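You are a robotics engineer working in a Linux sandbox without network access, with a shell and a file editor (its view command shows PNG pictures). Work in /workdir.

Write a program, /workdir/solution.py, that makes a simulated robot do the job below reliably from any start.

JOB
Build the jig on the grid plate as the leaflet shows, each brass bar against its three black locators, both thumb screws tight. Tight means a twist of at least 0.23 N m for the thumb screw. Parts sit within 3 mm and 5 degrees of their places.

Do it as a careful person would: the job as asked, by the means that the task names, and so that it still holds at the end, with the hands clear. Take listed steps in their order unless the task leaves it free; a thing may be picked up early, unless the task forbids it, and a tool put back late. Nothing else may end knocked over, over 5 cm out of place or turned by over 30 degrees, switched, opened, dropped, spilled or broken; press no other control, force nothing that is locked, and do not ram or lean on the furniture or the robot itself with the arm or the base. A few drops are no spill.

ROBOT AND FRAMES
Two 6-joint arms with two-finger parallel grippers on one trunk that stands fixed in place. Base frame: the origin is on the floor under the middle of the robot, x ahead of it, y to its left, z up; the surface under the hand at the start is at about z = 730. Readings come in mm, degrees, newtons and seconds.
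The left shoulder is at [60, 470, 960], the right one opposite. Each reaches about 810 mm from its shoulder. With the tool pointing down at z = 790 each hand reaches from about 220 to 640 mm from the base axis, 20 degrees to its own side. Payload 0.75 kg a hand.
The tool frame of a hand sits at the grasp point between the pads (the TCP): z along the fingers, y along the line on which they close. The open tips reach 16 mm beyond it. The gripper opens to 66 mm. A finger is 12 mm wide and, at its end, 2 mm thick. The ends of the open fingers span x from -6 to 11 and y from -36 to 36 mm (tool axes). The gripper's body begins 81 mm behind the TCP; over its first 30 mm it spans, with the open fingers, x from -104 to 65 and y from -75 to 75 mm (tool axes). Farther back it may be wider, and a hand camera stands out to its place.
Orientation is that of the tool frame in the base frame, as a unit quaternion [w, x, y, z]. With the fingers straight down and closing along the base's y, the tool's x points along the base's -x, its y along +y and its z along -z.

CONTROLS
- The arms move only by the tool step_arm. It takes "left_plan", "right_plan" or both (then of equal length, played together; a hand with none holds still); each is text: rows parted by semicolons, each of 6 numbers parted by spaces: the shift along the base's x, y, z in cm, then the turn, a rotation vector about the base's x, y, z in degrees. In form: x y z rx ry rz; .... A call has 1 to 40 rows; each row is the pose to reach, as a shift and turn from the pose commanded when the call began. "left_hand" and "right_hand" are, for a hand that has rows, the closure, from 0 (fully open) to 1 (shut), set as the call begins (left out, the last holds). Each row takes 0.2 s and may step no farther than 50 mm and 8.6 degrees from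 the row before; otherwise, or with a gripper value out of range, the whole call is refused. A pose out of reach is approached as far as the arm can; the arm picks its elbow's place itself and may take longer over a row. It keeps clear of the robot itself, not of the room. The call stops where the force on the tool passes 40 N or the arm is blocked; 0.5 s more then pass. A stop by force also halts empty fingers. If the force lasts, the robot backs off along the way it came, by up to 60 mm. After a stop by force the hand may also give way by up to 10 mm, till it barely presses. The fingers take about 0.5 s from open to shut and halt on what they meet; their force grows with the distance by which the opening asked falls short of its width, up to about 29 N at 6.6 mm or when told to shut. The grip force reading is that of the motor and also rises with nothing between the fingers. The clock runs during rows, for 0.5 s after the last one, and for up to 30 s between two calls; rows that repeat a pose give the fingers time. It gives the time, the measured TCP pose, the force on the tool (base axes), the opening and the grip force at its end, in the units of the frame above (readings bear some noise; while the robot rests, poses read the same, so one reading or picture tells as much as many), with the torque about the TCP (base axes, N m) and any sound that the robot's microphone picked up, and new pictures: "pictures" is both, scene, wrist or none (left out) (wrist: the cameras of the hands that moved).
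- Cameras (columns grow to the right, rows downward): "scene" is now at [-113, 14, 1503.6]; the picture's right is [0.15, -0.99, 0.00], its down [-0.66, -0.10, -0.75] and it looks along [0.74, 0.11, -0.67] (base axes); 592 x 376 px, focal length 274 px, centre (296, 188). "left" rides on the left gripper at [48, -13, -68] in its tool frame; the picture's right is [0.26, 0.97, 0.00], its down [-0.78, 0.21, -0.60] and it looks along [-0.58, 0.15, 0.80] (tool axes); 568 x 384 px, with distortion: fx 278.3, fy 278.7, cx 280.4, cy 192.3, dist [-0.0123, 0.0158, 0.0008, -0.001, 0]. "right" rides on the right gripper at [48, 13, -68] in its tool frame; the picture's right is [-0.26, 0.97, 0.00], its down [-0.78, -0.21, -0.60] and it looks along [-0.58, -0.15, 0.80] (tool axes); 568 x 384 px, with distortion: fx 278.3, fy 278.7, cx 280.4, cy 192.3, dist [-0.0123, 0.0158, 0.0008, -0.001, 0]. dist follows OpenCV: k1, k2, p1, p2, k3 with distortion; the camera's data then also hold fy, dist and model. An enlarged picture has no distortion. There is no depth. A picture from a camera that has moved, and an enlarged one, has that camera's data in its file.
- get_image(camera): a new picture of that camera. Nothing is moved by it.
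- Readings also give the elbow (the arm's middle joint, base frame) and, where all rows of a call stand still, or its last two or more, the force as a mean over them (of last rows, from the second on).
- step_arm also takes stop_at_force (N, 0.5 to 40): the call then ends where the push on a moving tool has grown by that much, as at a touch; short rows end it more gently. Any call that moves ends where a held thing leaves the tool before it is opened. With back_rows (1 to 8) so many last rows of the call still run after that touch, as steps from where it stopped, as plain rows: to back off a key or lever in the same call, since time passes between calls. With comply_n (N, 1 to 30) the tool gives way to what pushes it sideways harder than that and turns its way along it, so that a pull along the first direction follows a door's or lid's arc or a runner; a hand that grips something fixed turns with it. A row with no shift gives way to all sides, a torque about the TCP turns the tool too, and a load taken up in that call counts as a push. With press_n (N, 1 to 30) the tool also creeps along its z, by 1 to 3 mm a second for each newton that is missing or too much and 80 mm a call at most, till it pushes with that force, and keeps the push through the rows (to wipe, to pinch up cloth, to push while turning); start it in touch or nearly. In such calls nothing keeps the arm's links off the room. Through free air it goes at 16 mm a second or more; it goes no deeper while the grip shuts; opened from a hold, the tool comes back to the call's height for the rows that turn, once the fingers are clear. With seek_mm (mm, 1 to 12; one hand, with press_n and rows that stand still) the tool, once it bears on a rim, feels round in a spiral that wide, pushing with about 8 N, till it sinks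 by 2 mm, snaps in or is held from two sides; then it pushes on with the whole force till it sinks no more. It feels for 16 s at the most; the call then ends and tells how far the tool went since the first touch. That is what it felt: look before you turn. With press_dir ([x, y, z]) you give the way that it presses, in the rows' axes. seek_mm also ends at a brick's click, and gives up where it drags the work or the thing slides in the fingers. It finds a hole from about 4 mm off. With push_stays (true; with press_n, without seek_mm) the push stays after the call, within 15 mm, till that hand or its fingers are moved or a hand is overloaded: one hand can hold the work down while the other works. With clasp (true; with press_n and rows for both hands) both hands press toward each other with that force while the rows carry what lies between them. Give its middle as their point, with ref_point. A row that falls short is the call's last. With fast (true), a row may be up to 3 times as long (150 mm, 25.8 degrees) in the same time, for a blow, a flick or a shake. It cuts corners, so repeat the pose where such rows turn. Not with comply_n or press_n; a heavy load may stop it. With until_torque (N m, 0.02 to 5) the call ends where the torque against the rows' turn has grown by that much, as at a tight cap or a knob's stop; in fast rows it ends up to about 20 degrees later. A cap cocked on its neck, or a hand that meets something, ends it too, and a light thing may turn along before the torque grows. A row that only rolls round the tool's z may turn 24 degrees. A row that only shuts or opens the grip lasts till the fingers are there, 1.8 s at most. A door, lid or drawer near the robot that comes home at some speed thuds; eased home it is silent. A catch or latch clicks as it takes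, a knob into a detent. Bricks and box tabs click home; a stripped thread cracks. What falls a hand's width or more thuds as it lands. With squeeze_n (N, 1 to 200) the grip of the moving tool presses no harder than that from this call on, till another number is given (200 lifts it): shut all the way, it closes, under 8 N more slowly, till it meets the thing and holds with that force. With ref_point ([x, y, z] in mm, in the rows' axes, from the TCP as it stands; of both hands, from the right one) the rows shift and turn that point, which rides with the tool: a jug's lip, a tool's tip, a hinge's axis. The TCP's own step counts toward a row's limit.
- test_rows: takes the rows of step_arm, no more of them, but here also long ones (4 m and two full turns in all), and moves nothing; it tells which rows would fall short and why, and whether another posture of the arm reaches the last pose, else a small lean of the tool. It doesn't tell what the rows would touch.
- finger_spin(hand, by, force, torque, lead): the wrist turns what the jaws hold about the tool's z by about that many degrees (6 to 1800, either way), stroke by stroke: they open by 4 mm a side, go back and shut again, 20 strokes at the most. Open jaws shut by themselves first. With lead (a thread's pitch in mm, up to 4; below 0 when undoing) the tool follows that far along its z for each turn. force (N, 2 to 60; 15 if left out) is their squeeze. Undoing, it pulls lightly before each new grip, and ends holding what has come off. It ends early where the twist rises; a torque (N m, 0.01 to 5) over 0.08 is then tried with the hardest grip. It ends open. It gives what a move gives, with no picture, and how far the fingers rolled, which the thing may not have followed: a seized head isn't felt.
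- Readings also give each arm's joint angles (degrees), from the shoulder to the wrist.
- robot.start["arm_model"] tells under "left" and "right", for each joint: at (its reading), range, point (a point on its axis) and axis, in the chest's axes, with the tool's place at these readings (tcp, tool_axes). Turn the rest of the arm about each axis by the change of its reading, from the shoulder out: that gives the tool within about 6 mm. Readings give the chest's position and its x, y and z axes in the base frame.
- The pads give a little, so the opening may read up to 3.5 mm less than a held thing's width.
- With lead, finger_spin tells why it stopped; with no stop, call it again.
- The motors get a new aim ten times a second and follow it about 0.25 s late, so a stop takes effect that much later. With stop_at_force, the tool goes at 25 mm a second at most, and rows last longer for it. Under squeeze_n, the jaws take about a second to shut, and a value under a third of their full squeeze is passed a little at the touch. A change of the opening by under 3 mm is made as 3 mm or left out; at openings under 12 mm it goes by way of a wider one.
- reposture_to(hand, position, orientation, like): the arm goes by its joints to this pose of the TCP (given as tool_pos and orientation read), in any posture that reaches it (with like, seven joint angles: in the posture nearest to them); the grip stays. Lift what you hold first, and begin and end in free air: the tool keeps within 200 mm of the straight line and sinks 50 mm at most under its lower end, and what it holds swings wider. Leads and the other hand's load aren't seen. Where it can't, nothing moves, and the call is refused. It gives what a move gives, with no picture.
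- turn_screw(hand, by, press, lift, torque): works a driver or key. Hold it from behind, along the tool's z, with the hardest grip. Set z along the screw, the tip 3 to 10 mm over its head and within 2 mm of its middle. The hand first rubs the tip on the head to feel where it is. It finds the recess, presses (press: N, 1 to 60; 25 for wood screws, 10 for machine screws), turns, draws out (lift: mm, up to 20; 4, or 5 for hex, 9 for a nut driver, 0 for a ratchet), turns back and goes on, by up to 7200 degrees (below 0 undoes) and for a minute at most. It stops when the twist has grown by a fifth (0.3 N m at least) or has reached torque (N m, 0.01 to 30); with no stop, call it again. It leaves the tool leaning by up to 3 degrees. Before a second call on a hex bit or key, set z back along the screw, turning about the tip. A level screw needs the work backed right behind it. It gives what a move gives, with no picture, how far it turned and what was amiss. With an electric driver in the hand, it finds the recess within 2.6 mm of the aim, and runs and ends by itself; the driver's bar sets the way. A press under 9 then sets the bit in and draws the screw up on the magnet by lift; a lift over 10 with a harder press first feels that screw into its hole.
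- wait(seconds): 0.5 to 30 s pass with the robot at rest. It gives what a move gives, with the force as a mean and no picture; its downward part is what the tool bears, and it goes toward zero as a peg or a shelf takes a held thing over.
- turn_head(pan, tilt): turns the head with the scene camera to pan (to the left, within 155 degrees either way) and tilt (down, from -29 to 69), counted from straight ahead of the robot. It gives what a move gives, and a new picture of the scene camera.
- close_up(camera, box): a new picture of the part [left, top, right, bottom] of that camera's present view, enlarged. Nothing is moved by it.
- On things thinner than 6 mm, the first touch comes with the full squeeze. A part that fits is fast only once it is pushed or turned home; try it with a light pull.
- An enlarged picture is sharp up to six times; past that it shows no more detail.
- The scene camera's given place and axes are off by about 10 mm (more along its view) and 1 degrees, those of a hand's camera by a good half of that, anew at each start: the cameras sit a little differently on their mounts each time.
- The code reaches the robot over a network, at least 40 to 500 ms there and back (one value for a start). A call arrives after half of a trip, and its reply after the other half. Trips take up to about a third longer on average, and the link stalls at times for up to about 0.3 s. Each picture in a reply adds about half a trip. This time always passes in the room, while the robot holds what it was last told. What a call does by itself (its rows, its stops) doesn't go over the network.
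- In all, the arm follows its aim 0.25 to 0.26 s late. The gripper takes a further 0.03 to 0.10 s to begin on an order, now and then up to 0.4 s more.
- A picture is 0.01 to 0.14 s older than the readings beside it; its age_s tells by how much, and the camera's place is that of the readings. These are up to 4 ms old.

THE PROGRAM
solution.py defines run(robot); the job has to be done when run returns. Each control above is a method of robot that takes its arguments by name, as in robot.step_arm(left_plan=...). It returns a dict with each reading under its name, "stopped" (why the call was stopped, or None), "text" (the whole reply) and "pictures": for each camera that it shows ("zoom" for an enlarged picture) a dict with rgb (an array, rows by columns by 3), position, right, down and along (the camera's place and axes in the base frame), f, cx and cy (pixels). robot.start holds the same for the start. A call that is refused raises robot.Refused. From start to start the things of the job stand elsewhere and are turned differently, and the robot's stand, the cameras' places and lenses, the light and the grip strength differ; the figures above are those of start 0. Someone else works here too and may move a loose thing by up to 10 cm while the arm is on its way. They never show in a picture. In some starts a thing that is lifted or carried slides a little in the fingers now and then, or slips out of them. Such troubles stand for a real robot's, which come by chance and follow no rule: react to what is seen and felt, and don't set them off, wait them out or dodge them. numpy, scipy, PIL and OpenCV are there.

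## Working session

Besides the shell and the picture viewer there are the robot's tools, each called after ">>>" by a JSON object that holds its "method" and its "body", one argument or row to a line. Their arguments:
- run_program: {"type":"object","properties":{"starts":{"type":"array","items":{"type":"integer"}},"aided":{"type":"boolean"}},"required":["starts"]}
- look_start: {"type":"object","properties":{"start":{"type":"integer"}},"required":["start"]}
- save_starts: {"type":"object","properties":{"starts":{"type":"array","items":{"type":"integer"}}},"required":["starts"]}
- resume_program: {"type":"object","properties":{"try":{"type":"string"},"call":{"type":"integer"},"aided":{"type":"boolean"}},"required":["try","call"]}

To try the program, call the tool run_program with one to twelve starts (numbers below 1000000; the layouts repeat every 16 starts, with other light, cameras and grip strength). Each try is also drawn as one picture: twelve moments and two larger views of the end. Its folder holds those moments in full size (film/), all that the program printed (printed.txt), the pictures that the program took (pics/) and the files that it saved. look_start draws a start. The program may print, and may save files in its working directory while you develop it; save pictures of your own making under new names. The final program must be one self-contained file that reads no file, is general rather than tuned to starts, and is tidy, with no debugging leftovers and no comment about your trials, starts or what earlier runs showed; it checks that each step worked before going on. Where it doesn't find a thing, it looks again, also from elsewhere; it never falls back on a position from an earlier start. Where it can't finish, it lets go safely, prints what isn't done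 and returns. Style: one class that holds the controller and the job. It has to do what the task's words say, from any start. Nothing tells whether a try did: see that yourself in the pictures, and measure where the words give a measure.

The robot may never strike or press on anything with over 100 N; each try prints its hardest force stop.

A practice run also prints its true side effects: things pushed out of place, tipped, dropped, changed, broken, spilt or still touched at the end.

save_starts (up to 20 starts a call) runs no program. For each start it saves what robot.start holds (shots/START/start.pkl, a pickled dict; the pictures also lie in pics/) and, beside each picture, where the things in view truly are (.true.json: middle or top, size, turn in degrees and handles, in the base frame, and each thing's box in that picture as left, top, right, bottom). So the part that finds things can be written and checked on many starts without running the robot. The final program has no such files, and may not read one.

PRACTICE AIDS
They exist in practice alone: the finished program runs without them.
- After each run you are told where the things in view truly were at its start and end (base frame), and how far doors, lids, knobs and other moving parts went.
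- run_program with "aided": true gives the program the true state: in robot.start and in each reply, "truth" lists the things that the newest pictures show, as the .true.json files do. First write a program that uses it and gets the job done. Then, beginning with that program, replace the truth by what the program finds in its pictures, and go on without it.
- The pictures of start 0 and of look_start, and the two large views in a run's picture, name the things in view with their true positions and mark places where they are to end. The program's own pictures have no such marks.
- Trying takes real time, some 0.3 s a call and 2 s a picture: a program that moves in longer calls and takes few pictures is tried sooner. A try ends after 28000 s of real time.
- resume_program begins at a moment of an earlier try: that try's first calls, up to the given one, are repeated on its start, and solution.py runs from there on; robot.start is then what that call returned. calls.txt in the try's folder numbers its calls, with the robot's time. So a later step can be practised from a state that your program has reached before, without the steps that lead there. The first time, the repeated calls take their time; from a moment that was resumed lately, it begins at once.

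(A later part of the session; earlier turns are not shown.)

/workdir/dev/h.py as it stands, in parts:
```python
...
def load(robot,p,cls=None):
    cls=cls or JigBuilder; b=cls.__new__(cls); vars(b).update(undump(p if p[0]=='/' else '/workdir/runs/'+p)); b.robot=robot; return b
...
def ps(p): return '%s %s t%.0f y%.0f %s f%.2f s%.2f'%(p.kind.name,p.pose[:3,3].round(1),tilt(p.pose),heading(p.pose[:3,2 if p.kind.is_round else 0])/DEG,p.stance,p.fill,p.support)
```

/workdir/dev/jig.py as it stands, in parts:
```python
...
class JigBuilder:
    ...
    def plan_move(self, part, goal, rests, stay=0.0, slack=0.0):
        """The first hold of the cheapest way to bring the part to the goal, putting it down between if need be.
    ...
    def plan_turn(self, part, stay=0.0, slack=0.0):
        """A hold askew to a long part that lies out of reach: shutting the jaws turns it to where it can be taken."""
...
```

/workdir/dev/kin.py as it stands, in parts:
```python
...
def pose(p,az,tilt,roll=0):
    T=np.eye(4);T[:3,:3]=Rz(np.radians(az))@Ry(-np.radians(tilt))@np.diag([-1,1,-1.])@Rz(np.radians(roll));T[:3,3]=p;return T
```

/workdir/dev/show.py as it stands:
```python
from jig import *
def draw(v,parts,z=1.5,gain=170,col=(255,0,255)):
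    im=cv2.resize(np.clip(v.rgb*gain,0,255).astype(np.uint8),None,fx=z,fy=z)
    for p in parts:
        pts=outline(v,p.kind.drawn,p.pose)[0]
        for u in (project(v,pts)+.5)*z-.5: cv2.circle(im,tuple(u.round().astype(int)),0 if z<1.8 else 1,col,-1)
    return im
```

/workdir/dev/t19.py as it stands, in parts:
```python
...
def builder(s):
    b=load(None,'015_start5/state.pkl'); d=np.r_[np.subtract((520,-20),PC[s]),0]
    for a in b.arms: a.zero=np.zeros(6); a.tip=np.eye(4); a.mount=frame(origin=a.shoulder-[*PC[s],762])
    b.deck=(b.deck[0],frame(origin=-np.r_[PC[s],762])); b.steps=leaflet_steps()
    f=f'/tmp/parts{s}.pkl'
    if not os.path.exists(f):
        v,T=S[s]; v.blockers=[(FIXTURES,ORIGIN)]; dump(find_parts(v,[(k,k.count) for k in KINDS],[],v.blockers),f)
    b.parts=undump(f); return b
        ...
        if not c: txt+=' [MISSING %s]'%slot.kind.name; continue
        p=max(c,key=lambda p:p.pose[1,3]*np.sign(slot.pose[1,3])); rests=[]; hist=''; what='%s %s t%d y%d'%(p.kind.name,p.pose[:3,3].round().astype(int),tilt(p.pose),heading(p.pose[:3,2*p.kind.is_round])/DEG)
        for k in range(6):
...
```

```bash
cd /workdir && cat src/o_actions.py
```

```text
    # ------------------------------------------------------------ handling

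    def settle(self, arm, goal, within, point=PINCH, tries=4):
        """Corrects till a point that rides with the tool is over its place; says whether it got there."""
        for left in range(tries, -1, -1):
            miss = carry(self.tool(arm), [point])[0] - carry(goal, [point])[0]
            if length(miss * [1, 1, 0.5]) < within:
                return True
            if left:
                self.follow(arm, [self.joints_for(arm, goal)], hold=2)
        return False

    def set_jaws(self, arm, opening, rows=5, **options):
        return self.send(arm, [arm.aim] * rows, opening, **options)

    def look_at(self, arm, part, view):
        """Finds the part anew in a hand camera's view."""
        supports = self.obstacles(part)
        view.blockers = view.blockers + supports
        middle = carry(part.pose, [part.kind.middle])[0]
        coarse = weigh_colours(crop(view, middle, part.kind.radius + 45), {piece.colour for piece in part.kind.pieces})
        for slot in self.slots():
            if slot.kind is part.kind and slot.part and slot.part is not part:
                take_out(slot.part, coarse)
        return locate(part.kind, view, coarse, project(coarse, middle).round(), supports, 20, [part])[0]

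    def look_in_hand(self, arm, view):
        """Fits the held part to the view; returns how well it is borne out."""
        part, tool = arm.held, self.tool(arm)
        along = 2 if part.kind.is_round else 0
        expected = part.in_hand
        ray = unit(carry(tool @ expected, [part.kind.middle])[0] - view.pose[:3, 3])
        view.blockers = view.blockers + self.obstacles(part)

        def prior(pose):
            local = inverse(tool) @ pose
            middle = carry(local, [part.kind.middle])[0]
            drift = twist_to(pose, start) / ([5] * 3 + [10 * DEG] * 3)
            deeper = carry(pose - start, [part.kind.middle])[0] @ ray
            return np.r_[middle[1] / 0.7, local[1, along] / (2 * DEG), drift, deeper / 2]

        best, usual = (0.0, tool @ expected), len(outline(view, part.kind.drawn, tool @ expected)[0])
        for drop, pivot in [(0, 0), (2, 0), (6, 0), (0, 15), (0, -15), (12, 0), (-6, 0), (6, 20), (6, -20),
                            (0, 35), (0, -35), (0, 60), (0, -60), (0, 85), (0, -85)]:
            start = shifted(tool @ frame(spin(1, pivot * DEG), PINCH) @ frame(origin=-PINCH) @ expected, -drop * Z)
            for reaches in ((14, 9, 6, 4, 3, 2), (5, 4, 3, 2)):
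                pose, support = fit_shape(part.kind.drawn, start, [view], prior, reaches)
                support *= min(len(outline(view, part.kind.drawn, pose)[0]) / (usual + 1), 1) ** 0.5
                best = max(best, (support - 0.01 * min(abs(drop) + abs(pivot), 10), pose), key=itemgetter(0))
            if best[0] > 0.5:
                break
        part.in_hand = inverse(tool) @ best[1]
        return best[0]

    def inspect(self, arm, part):
        """Corrects the part's pose by the newest picture of the hand's camera."""
        seen = self.look_at(arm, part, self.hand_view(arm))
        if seen.support < (0.35 * self.strictness if seen.fill > 0.15 else 0.6):
            raise Failed("the %s is not where it was" % part.kind.name)
        vars(part).update(vars(seen))

    def seek(self, kind, near, bearing):
        """Searches the work area with the hands' cameras for one more part of this kind, starting near a point."""
        spots = np.transpose(mesh([-190, -30, 120], np.arange(-480, 481, 160), [BOARD_TOP]))
        spots, hunches = [near, *spots[np.argsort(length(spots - near))]], 4
        while spots:
            spot = spots.pop(0)
            arm, posture = self.vantage(spot, bearing)
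            if arm:
                self.travel(arm, posture, hold=2, opening=66, pictures="wrist")
                view = self.hand_view(arm)
                view.blockers += self.obstacles()
                for part in find_parts(view, [(kind, 1)], self.parts, self.obstacles()):
                    part = self.look_at(arm, part, self.hand_view(arm))
                    middle = carry(part.pose, [kind.middle])[0]
                    if length(middle - spot) > 55 and hunches:
                        spots, hunches = [middle, *spots], hunches - 1
                    elif part.fill > 0.25 and part.support > 0.42 * self.strictness:
                        self.parts.append(part)
                        return part
        raise Failed("no loose %s is seen" % kind.name)

    def grips_as(self, arm, part):
        hold = inverse(part.in_hand) if part is arm.held else inverse(part.pose) @ self.tool(arm)
        return -4.5 < arm.opening - span(part.kind, hold) < 1.5

    def check_held(self, arm):
        """Makes sure, by the newest reading and picture, that the part is in the hand, and how it sits."""
        if not self.grips_as(arm, arm.held) or self.look_in_hand(arm, self.hand_view(arm)) < 0.3 * self.strictness:
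            raise Failed("the %s is not held well" % arm.held.kind.name)

    def stand_off(self, arm, tool, part):
        """A clear pose over the tool's from which the hand's camera has the whole part in view."""
        backs, rises = mesh(np.array([1, 0.5, 0]) * part.kind.radius, [30, 45, 65])
        poses = shifted(tool, np.outer(rises, Z) - np.outer(backs, (tool @ arm.lens)[:3, 2]))
        gaps = distance(carry(poses, np.vstack([HAND_BODY, finger_points(66)])), self.obstacles()).min(1)
        room = self.joint_room(arm, self.joints_for(arm, poses)) / DEG
        return poses[np.argmax(np.minimum(gaps, 12) + 3 * np.minimum(room, 4) + backs / 25 - rises / 20)]

    def approach(self, part, slot, rests):
        """Brings a hand to where it sees the part, and plans its hold from there."""
        last = None
        for _ in range(5):
            stay = 4 * (last is not None)
            for slack in (0, 1.5, 3.5):
                plan = self.plan_move(part, slot, rests, stay, slack) or self.plan_turn(part, stay, slack)
                if plan:
                    break
            else:
                raise Failed("no hand can take the %s" % part.kind.name)
            arm = plan.arm
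            posture = self.joints_for(arm, self.stand_off(arm, plan.tool, part))
            if arm is last and abs(posture - arm.q).max() < 20 * DEG:
                return plan
            self.travel(arm, posture, hold=2, opening=min(plan.opening + 14, 66), pictures="wrist")
            self.inspect(arm, part)
            last = arm
        raise Failed("the %s is not seen clearly" % part.kind.name)

    def grip(self, plan, part):
        """Lowers the open fingers round the part and shuts them."""
        arm, above = plan.arm, shifted(plan.tool, 22 * Z)
        level = shifted(plan.tool, max(self.tool(arm)[2, 3] - plan.tool[2, 3] - 10, 23) * Z)
        self.glide(arm, level, above, hold=2, opening=plan.opening)
        self.settle(arm, above, 1.5)
        self.glide(arm, plan.tool, pace=0.25, hold=2)
        if not self.settle(arm, plan.tool, 1.3, tries=2) and length(twist_to(plan.tool, self.tool(arm))[:3]) > 4:
            raise Failed("the fingers did not get round the %s" % part.kind.name)
        self.set_jaws(arm, 0)

    def lift(self, arm, part):
        if not self.grips_as(arm, part):
            raise Failed("the fingers missed the %s" % part.kind.name)
        arm.held, part.in_hand = part, inverse(self.tool(arm)) @ part.pose
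        self.glide(arm, shifted(self.tool(arm), part.kind.hover * Z), hold=2, pictures="wrist")
        self.check_held(arm)

    def hold_for(self, arm, goal, stay=0.0):
        """The tool pose and the opening with which to leave the held part at the goal."""
        part = arm.held
        holds, obstacles = inverse(part.in_hand)[None], self.obstacles(part)
        for slack in (2.5, 4.5):
            rate = self.rate_holds(arm, part.kind, goal.pose, holds, obstacles, stay, slack)
            if np.isfinite(rate.cost[0]):
                return rate.tool[0], rate.opening[0]
        raise Failed("the %s can't be put down as it is held" % part.kind.name)

    def hover_over(self, arm, goal, look=True):
        """Brings the held part over the goal and looks at both; returns what hold_for gives then."""
        above = shifted(self.hold_for(arm, goal)[0], arm.held.kind.hover * Z)
        self.travel(arm, self.joints_for(arm, above), hold=2, pictures="wrist")
        if look:
            self.add_sighting(arm, self.hand_view(arm))
            self.check_held(arm)
        return self.hold_for(arm, goal, stay=4)

    def held_pose(self, arm):
        return self.tool(arm) @ arm.held.in_hand

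    def release(self, arm, opening, back=0):
        arm.held.pose, part, arm.held = self.held_pose(arm), arm.held, None
        self.withdraw(arm, part, opening, back)

    def withdraw(self, arm, part, opening, back=0):
        """Opens the jaws, draws the hand back by so much, lifts it off the part and takes a picture of that."""
        self.set_jaws(arm, opening, rows=3)
        if back:
            self.glide(arm, self.tool(arm) @ frame(origin=-back * Z))
        tool = self.tool(arm)
        away = self.stand_off(arm, tool, part)
        self.glide(arm, shifted(tool, max(away[2, 3] - tool[2, 3] - 10, 23) * Z), away, hold=2, pictures="wrist")

    def enter(self, arm, pose, mouth):
        """Lowers the held part, turned as in that pose, till its tip is in the hole with that mouth.

        It feels for the hole mostly along the camera's ray, which is the way in which the picture tells least.
        """
        part = arm.held
        inward = unit((arm.mount[:3, 3] - mouth) * [1, 1, 0])
        ray = unit((mouth - (self.tool(arm) @ arm.lens)[:3, 3]) * [1, 1, 0])
        tip = part.kind.foot * Z
        for attempt, (along, across) in enumerate(self.PROBES):
            offset = 0.7 * inward + along * ray + across * np.cross(Z, ray)
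            tool = frame(pose[:3, :3], mouth + offset - pose[:3, :3] @ tip) @ inverse(part.in_hand)
            self.glide(arm, shifted(tool, 3 * Z), hold=2, **({"pictures": "wrist"} if attempt % 2 else {}))
            if attempt % 2:
                self.add_sighting(arm, self.hand_view(arm))
                self.check_held(arm)
            self.settle(arm, shifted(tool, 3 * Z), 0.7, carry(part.in_hand, [tip])[0])
            self.glide(arm, shifted(tool, -7 * Z), pace=0.2, hold=2, learn=False)
            if carry(self.held_pose(arm), [tip])[0, 2] < mouth[2] - 2:
                return
        raise Failed("the %s did not find its hole" % part.kind.name)

    def seat_peg(self, arm, slot):
        tool, opening = self.hover_over(arm, slot)
        self.enter(arm, tool @ arm.held.in_hand, slot.pose[:3, 3])
        for push in (3, 8, 14):
            self.glide(arm, shifted(tool, -push * Z), pace=0.2, hold=2, learn=False)
            if self.held_pose(arm)[2, 3] < 1.0:
                break
        self.glide(arm, tool, hold=1, learn=False)
        part = arm.held
        self.release(arm, opening)
        part.pose = slot.pose

    def lay_bar(self, arm, slot):
        """Sets the bar on its pads a little clear of the locators and slides it against them."""
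        tool, opening = self.hover_over(arm, slot)
        toward = np.array([1, -np.sign(slot.pose[1, 3]), 0])
        self.glide(arm, shifted(tool, 20 * Z - 3 * toward), hold=2)
        self.settle(arm, shifted(tool, 20 * Z - 3 * toward), 1.2)
        self.glide(arm, shifted(tool, Z - 3 * toward), pace=0.2, hold=2)
        self.glide(arm, shifted(tool, 5 * toward - Z), pace=0.1, hold=2, learn=False)
        self.release(arm, opening)

    def put_down(self, arm, goal, look=True):
        tool, opening = self.hover_over(arm, goal, look)
        self.glide(arm, shifted(tool, 3 * Z), hold=2)
        self.settle(arm, shifted(tool, 3 * Z), 0.7)
        self.glide(arm, shifted(tool, -1.5 * Z), pace=0.1, hold=2, learn=False)
        self.release(arm, opening, back=30 * (goal.stance == "falling"))

    def start_screw(self, arm, slot):
        """Puts the screw through the strap's hole and stands it in the mouth of the thread."""
        strap = min((part for part in self.parts if part.kind is STRAP),
                    key=lambda part: length(part.pose[:3, 3] - slot.pose[:3, 3]))
        tool, opening = self.hover_over(arm, slot)
        view = self.hand_view(arm)
        if in_picture(view, project(view, strap.pose[:3, 3]), 25):
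            self.inspect(arm, strap)
        self.enter(arm, tool @ arm.held.in_hand, carry(strap.pose, [STRAP.high * Z])[0])
        tool = self.hold_for(arm, slot, stay=4)[0]
        self.glide(arm, shifted(tool, 10 * Z), pace=0.25, hold=2)
        self.settle(arm, shifted(tool, 10 * Z), 0.7)
        self.glide(arm, shifted(tool, Z), pace=0.2, hold=2, learn=False)
        if self.held_pose(arm)[2, 3] > slot.pose[2, 3] + 9:
            raise Failed("the thumb screw does not go through the strap")
        self.release(arm, opening)

    def stroke_arc(self, arm, slot):
        """Tool poses round the screw's head when it is down, clockwise, as far as the arm can turn it."""
        head, arcs = carry(slot.pose, [SCREW.middle])[0], []
        azimuths = heading(head - arm.mount[:3, 3]) + np.arange(90, -91, -5) * DEG
        for tilt in np.arange(12, 55, 4) * DEG:
            tools = pointing(head, azimuths, tilt) @ frame(origin=-PINCH)
            free = self.joint_room(arm, self.joints_for(arm, shifted(tools, 5 * Z))) > 6 * DEG
            free &= distance(carry(tools, HAND_BODY), self.obstacles()).min(1) > 8
            arcs += [tools[run][free[run]] for run in np.split(np.arange(len(free)), np.flatnonzero(~free))]
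        return max(arcs, key=len)

    def head_offset(self, arm, slot):
        """By the newest picture, how far the head of the screw in this slot is from its final place."""
        start = frame(origin=(*slot.pose[:2, 3], slot.part.pose[2, 3]))
        pose, support = fit_shape([SCREW.drawn[0], *SCREW.drawn[-2:]], start, [self.hand_view(arm)],
                                  lambda pose: twist_to(pose, start) / [0.5, 0.5, 3, 0.01, 0.01, 0.01])
        if support < 0.3 * self.strictness:
            slot.part = None
            raise Failed("the thumb screw is not seen in its place")
        slot.part.pose = pose
        return pose[:3, 3] - slot.pose[:3, 3]

    def stroke(self, arm, tools, opening, **options):
        """Sets the jaws and swings the hand through the poses; returns the clockwise twist that it then feels."""
        self.swing(arm, self.joints_for(arm, tools), wait=3, opening=opening, **options)
        return self.reply[arm.name + "_ft_torque"][2]

    def tighten(self, slot):
        """Turns the screw in, stroke by stroke, till it is down and two strokes have met more than the twist for tight."""
        arm, arc = max(((arm, self.stroke_arc(arm, slot)) for arm in self.arms), key=lambda pair: len(pair[1]))
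        if len(arc) < 8:
            raise Failed("no hand can turn the thumb screw")
        half, two_turns = len(arc) // 2, 144 // len(arc) + 1
        offset = (slot.part.pose[2, 3] - slot.pose[2, 3]) * Z
        self.travel(arm, self.joints_for(arm, shifted(arc[half], 35 * Z)), opening=46)
        self.glide(arm, shifted(arc[half], offset))
        idle, twists, heights = [self.stroke(arm, shifted(arc[half:], offset), 46)], [], []
        while np.sum(twists - np.median(idle) >= 1.2 * TIGHT) < 2:
            self.stroke(arm, shifted(arc[::-1], offset), 46, hold=2, pictures="wrist")
            offset = self.head_offset(arm, slot)
            heights.append(offset[2])
            if len(heights) > two_turns and heights[-1 - two_turns] - heights[-1] < 0.6:
                break
            offset[:2] *= offset[2] < 3
            self.settle(arm, shifted(arc[0], offset), 1.5, tries=2)
            twist = self.stroke(arm, shifted(arc, offset - (3 if offset[2] > 3 else 1) * Z), 0, learn=False)
            if not self.grips_as(arm, slot.part):
                raise Failed("the fingers missed the thumb screw")
            (idle if offset[2] > 2.5 else twists).append(twist)
        self.withdraw(arm, slot.part, 46)
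        if heights[-1] > 2:
            raise Failed("the thumb screw does not draw in")
        if max(twists, default=0) - np.median(idle) < TIGHT:
            raise Failed("the thumb screw is not tight")

    def set_aside(self, arm):
        """Puts the held part down on the table, as steadily as the hold allows."""
        part, places = arm.held, []
        for spot in self.free_spots(part):
            places += resting_poses(part.kind, spot, int(span(part.kind, inverse(part.in_hand)) < part.kind.width))
            for tilt in (0, 25):
                turn = (pointing(spot, heading(spot - arm.mount[:3, 3]), tilt * DEG) @ part.in_hand)[:3, :3]
                places.append(Record(pose=touching(part.kind, turn, spot + 4 * Z), stance="askew", risk=12))
        holds, obstacles = inverse(part.in_hand)[None], self.obstacles(part)
        self.put_down(arm, min(places, key=lambda place: place.risk + self.rate_holds(
            arm, part.kind, place.pose, holds, obstacles, 1, 2.5).cost[0]), look=False)

    def clear(self, arm):
        """Gets the hand away from the work and empty, whatever it was doing."""
        if arm.held and arm.opening < 4:
            arm.held = None
        if not arm.held and arm.opening > 4:
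            self.set_jaws(arm, min(arm.opening + 8, 66), rows=3)
        rise = (arm.held.kind.hover if arm.held else 45) * (self.tool(arm)[2, 3] < 90)
        if rise:
            self.glide(arm, shifted(self.tool(arm), rise * Z), hold=1)
        if arm.held:
            self.set_aside(arm)
```

```bash
cd /workdir && cat src/q_main.py src/d_finder.py
```

```text
    # ------------------------------------------------------------ the job

    def slots(self):
        return [slot for step in self.steps for slot in step]

    def loose_parts(self, kind):
        return [part for part in self.parts if part.kind is kind and all(slot.part is not part for slot in self.slots())]

    def park(self):
        for arm in self.arms:
            if abs(arm.q - self.PARK).max() > 8 * DEG:
                self.travel(arm, self.PARK)

    def covered(self, slot):
        """Whether a part of a later step rests on this slot's."""
        above = [(other.kind.pieces, other.pose) for other in self.slots()
                 if other.part and other.pose[2, 3] > slot.pose[2, 3]]
        return distance(carry(slot.pose, slot.kind.skin) + 3 * Z, above).min() < -1.5

    def in_place(self, slot, view):
        """Fits the slot's part to the view; says whether it is seen there, and None if too little of it shows."""
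        part, view = slot.part, Record(**{**vars(view), "blockers": self.obstacles(slot.part)})
        if len(outline(view, part.kind.pieces, part.pose)[0]) < 15:
            return None
        start, spread = (part.pose, [1, 1, 1, 0.01, 0.01, 1]) if part.kind.is_round else (
            slot.pose, [9, 9, 0.3, 0.01, 0.01, 1])
        pose, support = fit_shape(part.kind.drawn, start, [view], lambda pose: twist_to(pose, start) / spread)
        if support > 0.4 and not part.kind.is_round:
            part.pose = pose
        return bool(support > 0.4 and (part.kind.is_round or lies_at(part, slot.pose, 2.4, 4 * DEG)))

    def survey(self):
        """With the scene camera, checks the parts that are in their slots and finds the others anew."""
        self.park()
        view = self.scene_view(np.transpose(mesh([-260, 230], [-560, 560], [TABLE_TOP, 20])))
        centre_on_plate(view)
        earlier, self.parts = self.parts, [slot.part for slot in self.slots() if slot.part]
        doubted = [slot for slot in self.slots()
                   if slot.part and not self.covered(slot) and self.in_place(slot, view) is False]
        self.parts = [slot.part for slot in self.slots() if slot.part and all(slot is not other for other in doubted)]
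        view.blockers = [body for body in self.obstacles() if body is not self.deck]
        wanted = [(kind, kind.count - sum(part.kind is kind for part in self.parts)) for kind in KINDS]
        self.parts += find_parts(view, [entry for entry in wanted if entry[1]], self.parts, view.blockers, earlier)
        for slot in doubted:
            if len(self.loose_parts(slot.kind)) > sum(other.kind is slot.kind and not other.part for other in self.slots()):
                slot.part, slot.done, slot.failures = None, False, slot.failures + 1
            else:
                self.parts.append(slot.part)
        for part in self.parts:
            self.book(part)

    def book(self, part):
        """Books the part into a slot if it sits there; a hole centres a round one, and a screw may still stand high."""
        within, angle = (4.5, 8 * DEG) if part.kind.is_round else (2.6, 4 * DEG)
        for slot in self.slots():
            seat = shifted(slot.pose, np.clip(part.pose[2, 3] - slot.pose[2, 3], 0, 7 * (part.kind is SCREW)) * Z)
            if slot.kind is part.kind and not slot.part and lies_at(part, seat, within, angle):
                slot.part, slot.done = part, part.kind is not SCREW
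                if part.kind.is_round:
                    part.pose = seat
        return any(slot.part is part for slot in self.slots())

    def choose_part(self, slot):
        """A loose part for the slot, first of all one that lies on the plate; a doubtful one gets a closer look."""
        parts, side, bearing = self.loose_parts(slot.kind), np.sign(slot.pose[1, 3]), 2.4 * slot.failures
        if not parts:
            return self.seek(slot.kind, np.array([0, 350 * side, BOARD_TOP]), bearing)
        parts.sort(key=lambda part: np.inf if (abs(part.pose[:2, 3]) < [90, 150]).all() else part.pose[1, 3] * side)
        part = parts[-1 - slot.failures // 3 % len(parts)]
        if part.fill > 0.4 and part.support > 0.52 and not slot.failures:
            return part
        self.parts = [other for other in self.parts if other is not part]
        return self.seek(slot.kind, carry(part.pose, [part.kind.middle])[0], bearing)

    def fill(self, slot):
        """Brings a part into the slot, and tightens it if it is a screw."""
        self.strictness = 1.0 if slot.failures < 3 else 0.6
        if not slot.part:
            part = self.choose_part(slot)
            if not self.book(part):
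                self.bring(part, slot)
                self.book(part)
            if not slot.part:
                raise Failed("the %s does not sit in its place" % part.kind.name)
        if slot.kind is SCREW:
            self.tighten(slot)
            slot.done = True

    def bring(self, part, slot):
        """Takes the part to the slot, turning it or handing it over by way of the table where need be."""
        finish = {BAR.name: self.lay_bar, STRAP.name: self.put_down, SCREW.name: self.start_screw}
        rests = {}
        for _ in range(6):
            plan = self.approach(part, slot, rests)
            if self.book(part):
                return
            self.grip(plan, part)
            if plan.goal is None:
                part.pose = plan.turned
                self.withdraw(plan.arm, part, 66)
            else:
                self.lift(plan.arm, part)
                leave = finish.get(part.kind.name, self.seat_peg) if plan.goal is slot else self.put_down
                leave(plan.arm, plan.goal)
                part.stance, part.support = plan.goal.stance, 1.0
            if plan.goal is slot and part.kind is SCREW:
                return
            self.inspect(plan.arm, part)
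            if plan.goal is slot:
                return
        raise Failed("the %s can't be turned the right way" % part.kind.name)

    def recover(self):
        """Empties both hands and takes them out of the way."""
        for arm in self.arms:
            for attempt in range(4):
                try:
                    if arm.held or abs(arm.q - self.PARK).max() > 8 * DEG:
                        self.clear(arm)
                        self.travel(arm, self.PARK)
                    break
                except MISHAPS as trouble:
                    print("while clearing the hand:", trouble)

    def next_slot(self):
        """The leaflet's first step that is not done, and the slot in it to work on; None when all are done."""
        return next(((number, min((slot for slot in step if not slot.done), key=lambda slot: slot.failures // 2))
                     for number, step in enumerate(self.steps) if not all(slot.done for slot in step)), (None, None))

    def build(self):
        """Fills the slots in the leaflet's order, and looks at everything anew after each step and each mishap."""
        while True:
            self.survey()
            step, slot = self.next_slot()
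            if slot is None:
                return
            if slot.failures >= 12:
                raise Failed("gave up on a %s" % slot.kind.name)
            try:
                while self.next_slot()[0] == step:
                    slot = self.next_slot()[1]
                    self.fill(slot)
            except MISHAPS as trouble:
                print(trouble)
                slot.failures += 1
                self.recover()

    def get_ready(self):
        for arm in self.arms:
            self.swing(arm, [self.PARK])
        self.find_plate()
        for arm in self.arms:
            self.calibrate(arm)

    def do_job(self):
        try:
            self.get_ready()
            self.build()
        except MISHAPS as trouble:
            print("stopped:", trouble)
            self.recover()
        for slot in self.slots():
            if not slot.done:
                print("not done: %s at (%.0f, %.0f) on the plate" % (slot.kind.name, *slot.pose[:2, 3]))


def run(robot):
    JigBuilder(robot).do_job()

# ---------------------------------------------------------------- finding parts

def crop(view, point, reach):
    """The part of the view within reach of a point, at about a pixel to the millimetre."""
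    sharp = view.f / max((point - view.pose[:3, 3]) @ view.pose[:3, 2], 40)
    scale = min(1.0, 1.1 / sharp)
    half = int(reach * sharp * scale)
    centre = (view.centre - np.round(project(view, point))) * scale + half
    rgb = view.rgb if scale > 0.7 else cv2.GaussianBlur(view.rgb, (0, 0), 0.4 / scale)
    rgb = cv2.warpAffine(rgb, np.c_[scale * np.eye(2), centre - scale * view.centre], (2 * half, 2 * half))
    return Record(rgb=rgb, f=view.f * scale, centre=centre, pose=view.pose, blockers=view.blockers)


def steel_evidence(view, smooth, ground, level):
    """Where bare steel shows, by its knurl or as a grey that its ground has not, and how far other pixels deny it."""
    value, patch = view.rgb.max(2), np.ones((5, 5), np.uint8)
    darkest, brightest = (cv2.morphologyEx(value, way, patch) for way in (cv2.MORPH_OPEN, cv2.MORPH_CLOSE))
    knurled = ramp(cv2.medianBlur((brightest - darkest) / (brightest + 0.2), 5), 0.12, 0.22)
    rack = (ground == "white") & level & (value > 0.1)
    white = np.percentile(value[rack], 60) if rack.any() else np.inf
    alike = cv2.dilate((np.isin(ground, ["grey", "white"]) & ~rack).astype(np.uint8), patch) > 0
    plain = cv2.dilate(rack.astype(np.uint8), patch) * ramp(darkest / white, 0.6, 0.78)
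    grey = likeness(smooth, "steel")
    return np.maximum(grey * (1 - plain) * ~alike, knurled), 1 - 0.85 * grey * alike


def weigh_colours(view, colours):
    """Gives the view, for each colour, how far each pixel speaks for (1) or against (-1) a part of it."""
    shape, eye = view.rgb.shape[:2], view.pose[:3, 3]
    view.ways = rays(view, np.dstack(np.meshgrid(range(shape[1]), range(shape[0]))))
    ways = view.ways.reshape(-1, 3)
    depth, which, normals = cast(eye, ways, FIXTURES, ORIGIN)
    spots = eye + view.ways * np.minimum(depth, 3000).reshape(*shape, 1)
    ground = np.array([piece.colour for piece in FIXTURES] + ["none"])[which].reshape(shape)
    dark = (ground == "black") | (cKDTree(np.vstack([HOLES, BLOCK_HOLES])).query(spots, distance_upper_bound=12)[0] < 6)
    marks = {"black": dark, "steel": dark, "red": distance(spots, [([STRIPE], ORIGIN)], 1.0) < 0,
             **{colour: length(abs(spots) - holes[-1]) < 9.5 for colour, holes in RINGED_HOLES.items()}}
    blind = (view.rgb.max(2) == 0) | np.isin(ground, ["leaflet", "none"]) | (abs(spots[..., :2]) > [240, 560]).any(2)
    for pieces, pose in view.blockers:
        if pieces is not FIXTURES:
            reach = cast(eye, ways, pieces, pose, 1.0)[0]
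            blind |= (reach < depth).reshape(shape) & (pieces[0].colour == "finger")
            depth = np.minimum(depth, reach)
    view.depth, view.evidence = depth.reshape(shape), {}
    smooth = cv2.GaussianBlur(view.rgb, (0, 0), 0.6)
    painted = np.max([likeness(smooth, colour) for colour in PAINTS], 0)
    for colour in colours:
        evidence, against = (steel_evidence(view, smooth, ground, normals[:, 2].reshape(shape) > 0.5)
                             if colour == "steel" else (likeness(smooth, colour), 1))
        evidence = evidence - (1 - evidence) * against * (1 - 0.6 * painted) * np.where(ground == "white", 0.6, 1)
        marked = cv2.dilate(marks.get(colour, blind).astype(np.uint8), np.ones((3, 3))) > 0
        view.evidence[colour] = np.where(blind | marked & (evidence > -0.5), 0, evidence).astype(np.float32)
    return view


def attitudes(kind):
    """Turns in which a part may rest, each with a name and how unlikely it is."""
    if not kind.is_round:
        level = [(spin(2, yaw), "level", 0.0) for yaw in np.arange(0, 180, 7.5) * DEG]
        leans = [(1, 10, 0.08), (1, 26, 0.1), (0, 30, 0.13), (0, 60, 0.13), (0, 90, 0.1)]
        if kind is STRAP:
            level += [(turn @ spin(0, np.pi), "inverted", 0.0) for turn, _, _ in level]
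        return level + [(spin(2, yaw) @ spin(axis, lean * DEG), "askew", cost) for axis, lean, cost in leans
                        for yaw in np.arange(0, 360, 15) * DEG]
    slopes = [(77, 0.0), (90, 0.0), (104, 0.04), (62, 0.04), (40, 0.08)] if kind is SCREW else [
        (90, 0.02), (112, 0.03), (70, 0.05), (16, 0.05), (42, 0.1)]
    askew = [(spin(2, yaw) @ spin(1, slope * DEG), "askew", cost) for slope, cost in slopes
             for yaw in np.arange(0, 360, 12 if kind is SCREW else 20 if slope > 20 else 45) * DEG]
    return [(np.eye(3), "level", 0.0)] * (kind is not SCREW) + [(spin(0, np.pi), "inverted", 0.02)] + askew


def stamp_search(kind, turns, view, pixel, depth, slack):
    """Lays the part's outline in each of these attitudes over the evidence near a pixel; best fits first."""
    eye, found = view.pose[:3, 3], []
    middle = eye + rays(view, pixel) * depth
    half = int(kind.radius * view.f / ((middle - eye) @ view.pose[:3, 2]) * 1.15) + 4
    size = (2 * (half + slack) + 1,) * 2
    move = np.c_[np.eye(2), half + slack - np.asarray(pixel, float)]
    colours = {piece.colour for piece in kind.pieces}
    patches = {colour: cv2.warpAffine(view.evidence[colour], move, size) for colour in colours}
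    for turn, stance, cost in turns:
        pose = frame(turn, middle - turn @ kind.middle)
        stamps = {colour: np.zeros((2 * half + 1,) * 2, np.float32) for colour in colours}
        for piece in sorted(kind.pieces, key=lambda piece: -length(carry(pose, [piece.middle])[0] - eye)):
            hull = cv2.convexHull(((project(view, carry(pose, piece.points)) - pixel + half) * 16).astype(np.int32))
            for colour in colours:
                cv2.fillConvexPoly(stamps[colour], hull, float(colour == piece.colour), shift=4)
        stamps[kind.colour] -= 0.25 * (cv2.dilate(stamps[kind.colour], np.ones((7, 7))) - stamps[kind.colour])
        score = sum(cv2.matchTemplate(patches[colour] + (colour != kind.colour) * np.float32(0.4),
                                      stamps[colour], cv2.TM_CCORR) for colour in colours)
        _, best, _, place = cv2.minMaxLoc(score)
        found.append((best * (1 - cost), turn, stance, cost, pixel + np.array(place) - slack))
    return sorted(found, key=lambda entry: -entry[0])


def lay_down(kind, turn, stance, view, pixel, supports):
    """The pose in which the part, brought down along the pixel's ray, comes to rest on the supports."""
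    ray = rays(view, pixel)
    heights = np.arange(75, TABLE_TOP, -1.5)
    middles = view.pose[:3, 3] + ray * ((heights - view.pose[2, 3]) / min(ray[2], -0.1))[:, None]
    poses = frame(turn, middles - turn @ kind.middle)
    gaps = distance(carry(poses, kind.skin[::2]), supports, 2.0).min(1)
    free = np.flatnonzero(gaps > -0.7)
    touches = [index for index, after in zip(free, np.r_[free[1:], len(gaps)])
               if after == len(gaps) or gaps[index:after].min() < -3.5] or [0]
    return poses[min(touches, key=lambda index: rest_gaps(kind, poses[index], stance, supports).max() + 0.3 * index)]


def rest_gaps(kind, pose, stance, supports):
    """How far the part is from resting; unless it stands on an end, its body and both sides of its weight are held up."""
    points = carry(pose, kind.skin)
    gaps = distance(points, supports, 12.0)
    if stance != "askew" and kind.is_round:
        return gaps.min(keepdims=True)
    side = (points - carry(pose, [kind.balance])) @ unit(pose[:3, 2 if stance == "askew" else 0] * [1, 1, 0])
    return np.array([gaps[:len(kind.pieces[0].skin)].min(), (gaps + np.maximum(side, 0)).min(),
                     (gaps + np.maximum(-side, 0)).min()])


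def stance_prior(kind, start, stance, supports):
    """What is known of a resting part, as residuals for fit_shape."""
    def prior(pose):
        lean = (pose[:3, 2] - start[:3, 2]) / (25 * DEG if stance == "askew" else 0.5 * DEG)
        if stance == "seated":
            return np.r_[lean, pose[:3, 3] - start[:3, 3]] / ([8, 8, 8, 3, 3, 2] if kind is SCREW else 1)
        return np.r_[lean, rest_gaps(kind, pose, stance, supports) / (1.0 if stance == "askew" else 0.3)]
    return prior


def coverage(kind, pose, view):
    """The evidence under the part and the area that it shows (square mm), how well its shading fits, and where."""
    pixels = project(view, carry(pose, kind.skin))
    low, high = np.maximum(pixels.min(0) - 4, 0).astype(int), np.maximum(pixels.max(0) + 6, 1).astype(int)
    window = np.s_[low[1]:high[1], low[0]:high[0]]
    shape = view.depth[window].shape
    if min(shape) < 3:
        return Record(total=0.0, area=1.0, shading=0.0, window=window, mask=np.zeros(shape, bool))
    depth, which, normals = cast(view.pose[:3, 3], view.ways[window].reshape(-1, 3), kind.pieces, pose)
    which = np.where(depth.reshape(shape) < view.depth[window] + 1.5, which.reshape(shape), -1)
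    total = sum((view.evidence[piece.colour][window][which == index] + 0.3 * (piece.colour != kind.colour)).sum()
                for index, piece in enumerate(kind.pieces))
    rim = (cv2.dilate((which >= 0).astype(np.uint8), np.ones((7, 7))) > 0) & (which < 0)
    total -= 0.5 * np.maximum(view.evidence[kind.colour][window][rim], 0).sum()
    core = cv2.erode((which == 0).astype(np.uint8), np.ones((4, 4))) > 0
    shading = 0.0
    if core.sum() > 20:
        light, upward = np.log(view.rgb[window][core].sum(1) + 0.1), normals[core.ravel(), 2]
        shading = np.cov(light, upward)[0, 1] / np.hypot(light.std(), 0.03) / np.hypot(upward.std(), 0.05)
    pixel_area = ((pose[:3, 3] - view.pose[:3, 3]) @ view.pose[:3, 2] / view.f) ** 2
    telling = max(np.sum((which >= 0) & (view.evidence[kind.colour][window] != 0)), 0.4 * np.sum(which >= 0), 1)
    return Record(total=total * pixel_area, area=telling * pixel_area, shading=shading, window=window, mask=which >= 0)


def fit_resting(kind, view, coarse, supports, start, stance, cost, reaches=(5, 3, 2)):
    """The part fitted to the view from that start, scored by its outline, colour, shading and rest."""
    scale = max(1.0, 0.6 * view.f / coarse.f)
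    pose, support = fit_shape(kind.drawn, start, [view], stance_prior(kind, start, stance, supports),
                              (*np.multiply(reaches, scale), 2))
    seen, loose = coverage(kind, pose, coarse), length(rest_gaps(kind, pose, stance, supports)) * (stance != "seated")
    if kind is STRAP and pose[2, 2] < 0:
        cost += 0.05 + 0.2 * ramp(support, 0.65, 0.45)
    score = (max(seen.total, 0) + 80) * (0.25 + support) * (1 - cost) * (1 + 0.3 * seen.shading) / (1 + (loose / 5) ** 2)
    return Record(kind=kind, pose=pose, stance=stance, support=support, fill=seen.total / seen.area, score=score)


def locate(kind, view, coarse, pixel, supports, slack=14, guesses=()):
    """The part that best explains the evidence near a pixel of the coarse view, fitted to the sharp one."""
    eye = coarse.pose[:3, 3]
    depth = length((carry(guesses[0].pose, [kind.middle])[0] if guesses else on_level(coarse, pixel, -10)) - eye)
    stamps, starts = stamp_search(kind, attitudes(kind), coarse, pixel, depth, slack), []
    for score, turn, stance, cost, place in stamps:
        fresh = all(turn[:, 2] @ pose[:3, 2] < 0.978 or stance != other for pose, other, _ in starts)
        if fresh and score >= stamps[0][0] - 0.45 * abs(stamps[0][0]) and (len(starts) < 9 or stance != "askew"):
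            starts.append((lay_down(kind, turn, stance, coarse, place, supports), stance, cost))
    if kind.is_round:
        holes = SCREW_SEATS if kind is SCREW else HOLES
        misses = length(project(coarse, holes + kind.middle) - stamps[0][4])
        starts += [(frame(origin=hole), "seated", -0.03) for hole in holes[misses < 0.4 * kind.width]]
    for guess in guesses:
        cost = -0.15 * (kind.is_round and guess.support > 0.55)
        starts.append((guess.pose, guess.stance, cost))
        if guess.stance != "seated":
            place = stamp_search(kind, [(guess.pose[:3, :3], guess.stance, cost)], coarse, pixel, depth, slack)[0][4]
            middle = carry(guess.pose, [kind.middle])[0]
            starts.append((shifted(guess.pose, on_level(coarse, place, middle[2]) - middle), guess.stance, cost))
    found = [fit_resting(kind, view, coarse, supports, *start) for start in starts]
    for angle in np.array([10, 30, 18]) * DEG:
        best = max(found, key=attrgetter("score"))
        if best.support > 0.58 or best.fill < 0.2:
            break
        middle = carry(best.pose, [kind.middle])[0]
        for axis in (X, Y, -X, -Y):
            turn = Rotation.from_rotvec(angle * axis).as_matrix() @ best.pose[:3, :3]
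            laid = lay_down(kind, turn, "askew", coarse, project(coarse, middle), supports)
            found += [fit_resting(kind, view, coarse, supports, start, "askew", 0.08, (14, 10, 7, 5, 3, 2))
                      for start in (laid, frame(turn, eye + depth * unit(middle - eye) - turn @ kind.middle))]
    return sorted(found, key=lambda part: -part.score)


def take_out(part, view):
    """Removes a part that has been found from the view's evidence, but not what stands before it."""
    seen = coverage(part.kind, part.pose, view)
    if seen.mask.any():
        mask = cv2.dilate(seen.mask.astype(np.uint8), np.ones((4, 4))) > 0
        shown = view.evidence[part.kind.colour][seen.window] > -0.3
        for colour, evidence in view.evidence.items():
            own = any(piece.colour == colour for piece in part.kind.pieces)
            evidence[seen.window][mask & (shown | own)] = -0.3 if colour == part.kind.colour else -0.05


def find_parts(view, wanted, known, supports, earlier=()):
    """Looks all over the view for so many parts of each kind, besides the known ones; earlier finds are guesses."""
    weigh_colours(view, {kind.colour for kind in KINDS})
    found = []
    for part in known:
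        take_out(part, view)
    for kind, count in wanted:
        size = int(0.8 * kind.width * view.f / min(np.median(view.depth), 1500)) | 1
        tried, hits = np.ones(view.depth.shape, np.float32), []
        for _ in range(count + 4):
            paint = np.maximum(view.evidence[kind.colour], 0)
            strength = (cv2.blur(paint, (size, size)) - 0.7 * cv2.blur(paint, (4 * size + 1,) * 2)) * tried
            _, peak, _, pixel = cv2.minMaxLoc(strength)
            if peak < 0.15 or sum(part.fill > 0.55 for part in hits) >= count:
                break
            guesses = [part for part in earlier
                       if part.kind is kind and length(project(view, part.pose[:3, 3]) - pixel) < kind.radius]
            part = locate(kind, view, view, np.array(pixel), supports, int(kind.radius * 0.6) + 4, guesses)[0]
            cv2.circle(tried, pixel, size // 2, 0, -1)
            if part.fill > 0.2 and part.support > 0.35:
                hits.append(part)
                take_out(part, view)
        found += sorted(hits, key=lambda part: -part.score)[:count]
    return found
```

```bash
cd /workdir/dev && export OMP_NUM_THREADS=1 && sed -i 's/rests=\[\]/rests={}/' t19.py && cat h.py && (timeout 500 python t19.py 0 1 2 3 4 5 6 7 > /tmp/a.txt 2>&1 & timeout 500 python t19.py 8 9 10 11 12 13 14 15 > /tmp/b.txt 2>&1; wait); cat /tmp/a.txt /tmp/b.txt
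```

```text
"""dev harness"""
from jig import *
from show import draw
import pickle, time, sys
np.set_printoptions(precision=2,suppress=True,linewidth=200)
KN={k.name:k for k in KINDS}
class Pk(pickle.Pickler):
    def persistent_id(s,o):
        if o is FIXTURES: return 'FIX'
        for k in KINDS:
            if o is k: return k.name
            if o is k.pieces: return 'p:'+k.name
class Up(pickle.Unpickler):
    def persistent_load(s,i): return FIXTURES if i=='FIX' else KN[i[2:]].pieces if i[:2]=='p:' else KN[i]
def dump(o,p):
    with open(p,'wb') as f: Pk(f).dump(o)
def undump(p): return Up(open(p,'rb')).load()
def save(b,p='state.pkl'): dump({k:v for k,v in vars(b).items() if k!='robot'},p)
def load(robot,p,cls=None):
    cls=cls or JigBuilder; b=cls.__new__(cls); vars(b).update(undump(p if p[0]=='/' else '/workdir/runs/'+p)); b.robot=robot; return b
def put(name,im): cv2.imwrite(name,im[...,::-1])
def tilt(pose): return np.arccos(pose[2,2].clip(-1,1))/DEG
def ps(p): return '%s %s t%.0f y%.0f %s f%.2f s%.2f'%(p.kind.name,p.pose[:3,3].round(1),tilt(p.pose),heading(p.pose[:3,2 if p.kind.is_round else 0])/DEG,p.stance,p.fill,p.support)
0: 23s
1: [locator [-174  216   -6] t179 y-96: via4 0] [red pin [-164 -295  -23] t88 y-164: via7 2] 63s
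2: [brass bar [133 167 -20] t0 y104: 8] 21s
3: [locator [-138 -204  -18] t90 y170: via8 0] 29s
4: [red pin [-117 -385  -22] t91 y178: via7 2] [strap [136 413 -32] t0 y-1: NONE] 33s
5: [strap [139 320 -20] t0 y72: turn 1] 22s
6: [pad [-181  332  -21] t89 y163: via7 2] [red pin [-179 -283  -23] t90 y-170: via7 2] [strap [165 288 -20] t0 y83: turn 1] 39s
7: [strap [ 167 -306  -20] t0 y114: turn 5] [thumb screw [  36 -394   -9] t64 y48: 7] 17s
8: [heel post [-103 -373  -16] t102 y-177: 6] [brass bar [ 135 -138  -20] t0 y94: turn 2] 31s
9: [brass bar [126 147 -20] t0 y78: turn 4] [MISSING strap] 30s
10: [pad [-129 -352  -20] t179 y-30: via8 2] [brass bar [106 210 -20] t0 y0: via8 3] [strap [ 158 -306  -20] t0 y89: turn 2] 37s
11: 19s
12: 19s
13: [strap [122 348 -20] t0 y90: turn 1] 17s
14: 18s
15: [pad [-188 -230  -20] t179 y-48: via8 2] [strap [ 179 -323  -20] t0 y120: turn 3] 24s
```

```bash
cd /workdir/dev && export OMP_NUM_THREADS=1 && grep -n -A14 "FILL strap" ../runs/027_start4/log.txt | cut -c1-170 | head -50; grep strap ../runs/027_start4/log.txt | head -3; cat > t55.py <<'E'
from t19 import *
b=builder(4); p=[p for p in b.parts if p.kind is STRAP]; print([ps(x) for x in p])
slot=b.steps[4][0]; p=max(p,key=lambda p:p.pose[1,3])
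for sl in (0,1.5,3.5):
    m=b.plan_move(p,slot,{},0,sl); t=b.plan_turn(p,0,sl); print(sl,m and m.cost,t and t.cost)
E
python t55.py; python - <<'E'
import pickle
S=pickle.load(open('/workdir/dev/scenes.pkl','rb')) if 0 else None
E
```

```text
166:c362 t762 FILL strap (0.0 90.0 28.0)
167-   plan left c6.6 tilt33 az-61 op36 direct 0.2s
168-   c363 t772 look strap [130.1 412.7 -26.1] t0 y0 level f0.87 s0.45 d (0.9 3.1 -0.7) 0.3s
169-   plan None 0.2s
170-   turn None
171-   plan left c13.8 tilt0 az42 op42 direct 3.5s
172-   c364 t780 look strap [129.8 409.6 -20.4] t0 y-0 level f0.78 s0.58 d (-0.3 -3.1 5.8) 0.3s
173-   plan left c2.7 tilt5 az3 op42 direct 0.2s
174-c371 t791 FAILED the fingers missed the strap
175-      in_place True brass bar [-3.9 59.5 12. ] t0 y-0 level f0.85 s0.88
176-      in_place True brass bar [ -3.8 -59.4  12. ] t0 y0 level f0.90 s0.78
177-c379 t796 survey 5.6s 20
178-      strap [131.1 422.6 -32. ] t0 y-1 level f0.69 s0.82
179:c379 t796 FILL strap (0.0 90.0 28.0)
180-   plan left c3.3 tilt20 az-1 op31 direct 0.2s
181-   c380 t807 look strap [130.4 421.  -32.5] t1 y-1 level f0.76 s0.54 d (-0.7 -1.5 -0.6) 0.3s
182-   plan left c7.0 tilt20 az-2 op31 direct 0.2s
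183-   c387 t819 hand s0.78 w23.5 (2.4 0.5 -1.5) 2.0deg
184-   c388 t822 hand s0.69 w23.5 (0.2 -0.5 -0.3) 1.0deg
185-   c392 t830 look strap [-0.6 92.1 27.9] t0 y91 level f0.54 s0.65 d (-0.5 2.4 0.3) 0.3s
186:c392 t830 FILL strap (0.0 -90.0 28.0)
187-   plan right c1.1 tilt15 az54 op42 direct 0.2s
188-   c394 t838 look strap [ 115.  -320.6  -20.4] t0 y50 level f0.81 s0.76 d (0.0 0.6 -0.6) 0.3s
189-   plan right c1.7 tilt20 az50 op42 direct 0.2s
190-   c402 t851 hand s0.76 w23.8 (-0.5 0.8 -1.1) 0.1deg
191-   c403 t854 hand s0.75 w23.8 (-0.1 -0.2 0.3) 1.0deg
192-   c408 t863 look strap [ -0.4 -88.5  28. ] t0 y90 level f0.89 s0.81 d (-0.9 0.6 0.1) 0.3s
193-      in_place False strap [-0.9 92.9 28. ] t0 y92 level f0.54 s0.65
194-      in_place True strap [  0.  -89.3  28. ] t0 y90 level f0.89 s0.81
195-c415 t867 survey 5.8s 20
196-      in_place True brass bar [ -3.7 -59.5  12. ] t0 y0 level f0.90 s0.78
197:c415 t867 FILL strap (0.0 90.0 28.0)
198-   plan left c0.0 tilt25 az-89 op42 direct 0.2s
199-   c416 t878 look strap [-0.8 91.6 27.7] t0 y91 level f0.67 s0.69 d (0.2 -1.2 -0.4) 0.3s
200-   plan left c0.5 tilt30 az-88 op42 direct 0.2s
201-   c423 t889 hand s0.68 w23.8 (0.5 -1.5 -0.4) 0.7deg
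202-   c424 t891 hand s0.71 w23.8 (-0.0 -0.0 0.0) 0.1deg
203-   c432 t903 look strap [ 0.8 88.4 27.5] t0 y90 level f0.59 s0.69 d (-0.1 0.5 -2.0) 0.2s
204-      in_place True strap [ 0.6 89.7 28. ] t0 y91 level f0.59 s0.69
205-      in_place True strap [  0.  -89.3  28. ] t0 y90 level f0.89 s0.81
206-c439 t907 survey 4.1s 20
207-      in_place True brass bar [-3.8 59.5 12. ] t0 y-0 level f0.85 s0.88
208-      in_place True brass bar [ -3.7 -59.5  12. ] t0 y0 level f0.90 s0.78
209-c439 t907 FILL thumb screw (0.0 90.0 40.0)
210-   plan left c0.9 tilt39 az-48 op48 direct 0.4s
211-   c440 t916 look thumb screw [-45.8 402.6 -16.3] t89 y121 askew f0.54 s0.43 d (13.5 8.1 -16.4) 0.4s
      strap [ 115.4 -321.4  -20. ] t0 y50 level f0.86 s0.84
      strap [129.3 409.6 -25.5] t29 y-0 askew f0.79 s0.79
c362 t762 FILL strap (0.0 90.0 28.0)
['strap [ 115.7 -321.8  -20. ] t0 y50 level f0.86 s0.87', 'strap [135.9 412.9 -31.9] t0 y-1 level f0.83 s0.47']
0 None None
1.5 None None
3.5 None None
```

```bash
cd /workdir/dev && export OMP_NUM_THREADS=1 && rm /tmp/parts*.pkl; (timeout 560 python t19.py 0 1 2 3 4 5 6 7 > /tmp/a.txt 2>&1 & timeout 560 python t19.py 8 9 10 11 12 13 14 15 > /tmp/b.txt 2>&1; wait); cat /tmp/a.txt /tmp/b.txt
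```

```text
0: 15s
1: [locator [-174  216   -6] t179 y-96: via4 0] [red pin [-164 -295  -23] t88 y-164: via7 2] 42s
2: [brass bar [133 167 -20] t0 y104: 8] [thumb screw [-109  346   -8] t126 y-115: via6 0] 25s
3: [locator [-138 -204  -18] t90 y170: via8 0] 32s
4: [red pin [-117 -385  -22] t91 y178: via7 2] [strap [130 410 -26] t29 y179: 7] 33s
5: [strap [139 320 -20] t0 y72: turn 1] 22s
6: [pad [-181  332  -21] t89 y163: via7 2] [red pin [-179 -283  -23] t90 y-170: via7 2] [strap [165 288 -20] t0 y83: turn 1] 38s
7: [strap [ 167 -306  -20] t0 y114: turn 5] [thumb screw [  28 -391   -5] t87 y31: via9 0] 23s
8: [heel post [-103 -373  -16] t102 y-177: 6] [brass bar [ 135 -138  -20] t0 y94: turn 2] 21s
9: [brass bar [126 147 -20] t0 y78: turn 4] [MISSING strap] 20s
10: [pad [-129 -352  -20] t179 y-30: via8 2] [brass bar [106 210 -20] t0 y0: via8 3] [strap [ 158 -306  -20] t0 y89: turn 2] 27s
11: 20s
12: 20s
13: [strap [122 348 -20] t0 y90: turn 1] 18s
14: 19s
15: [pad [-188 -230  -20] t179 y-48: via8 2] [strap [ 179 -323  -20] t0 y120: turn 3] 24s
```

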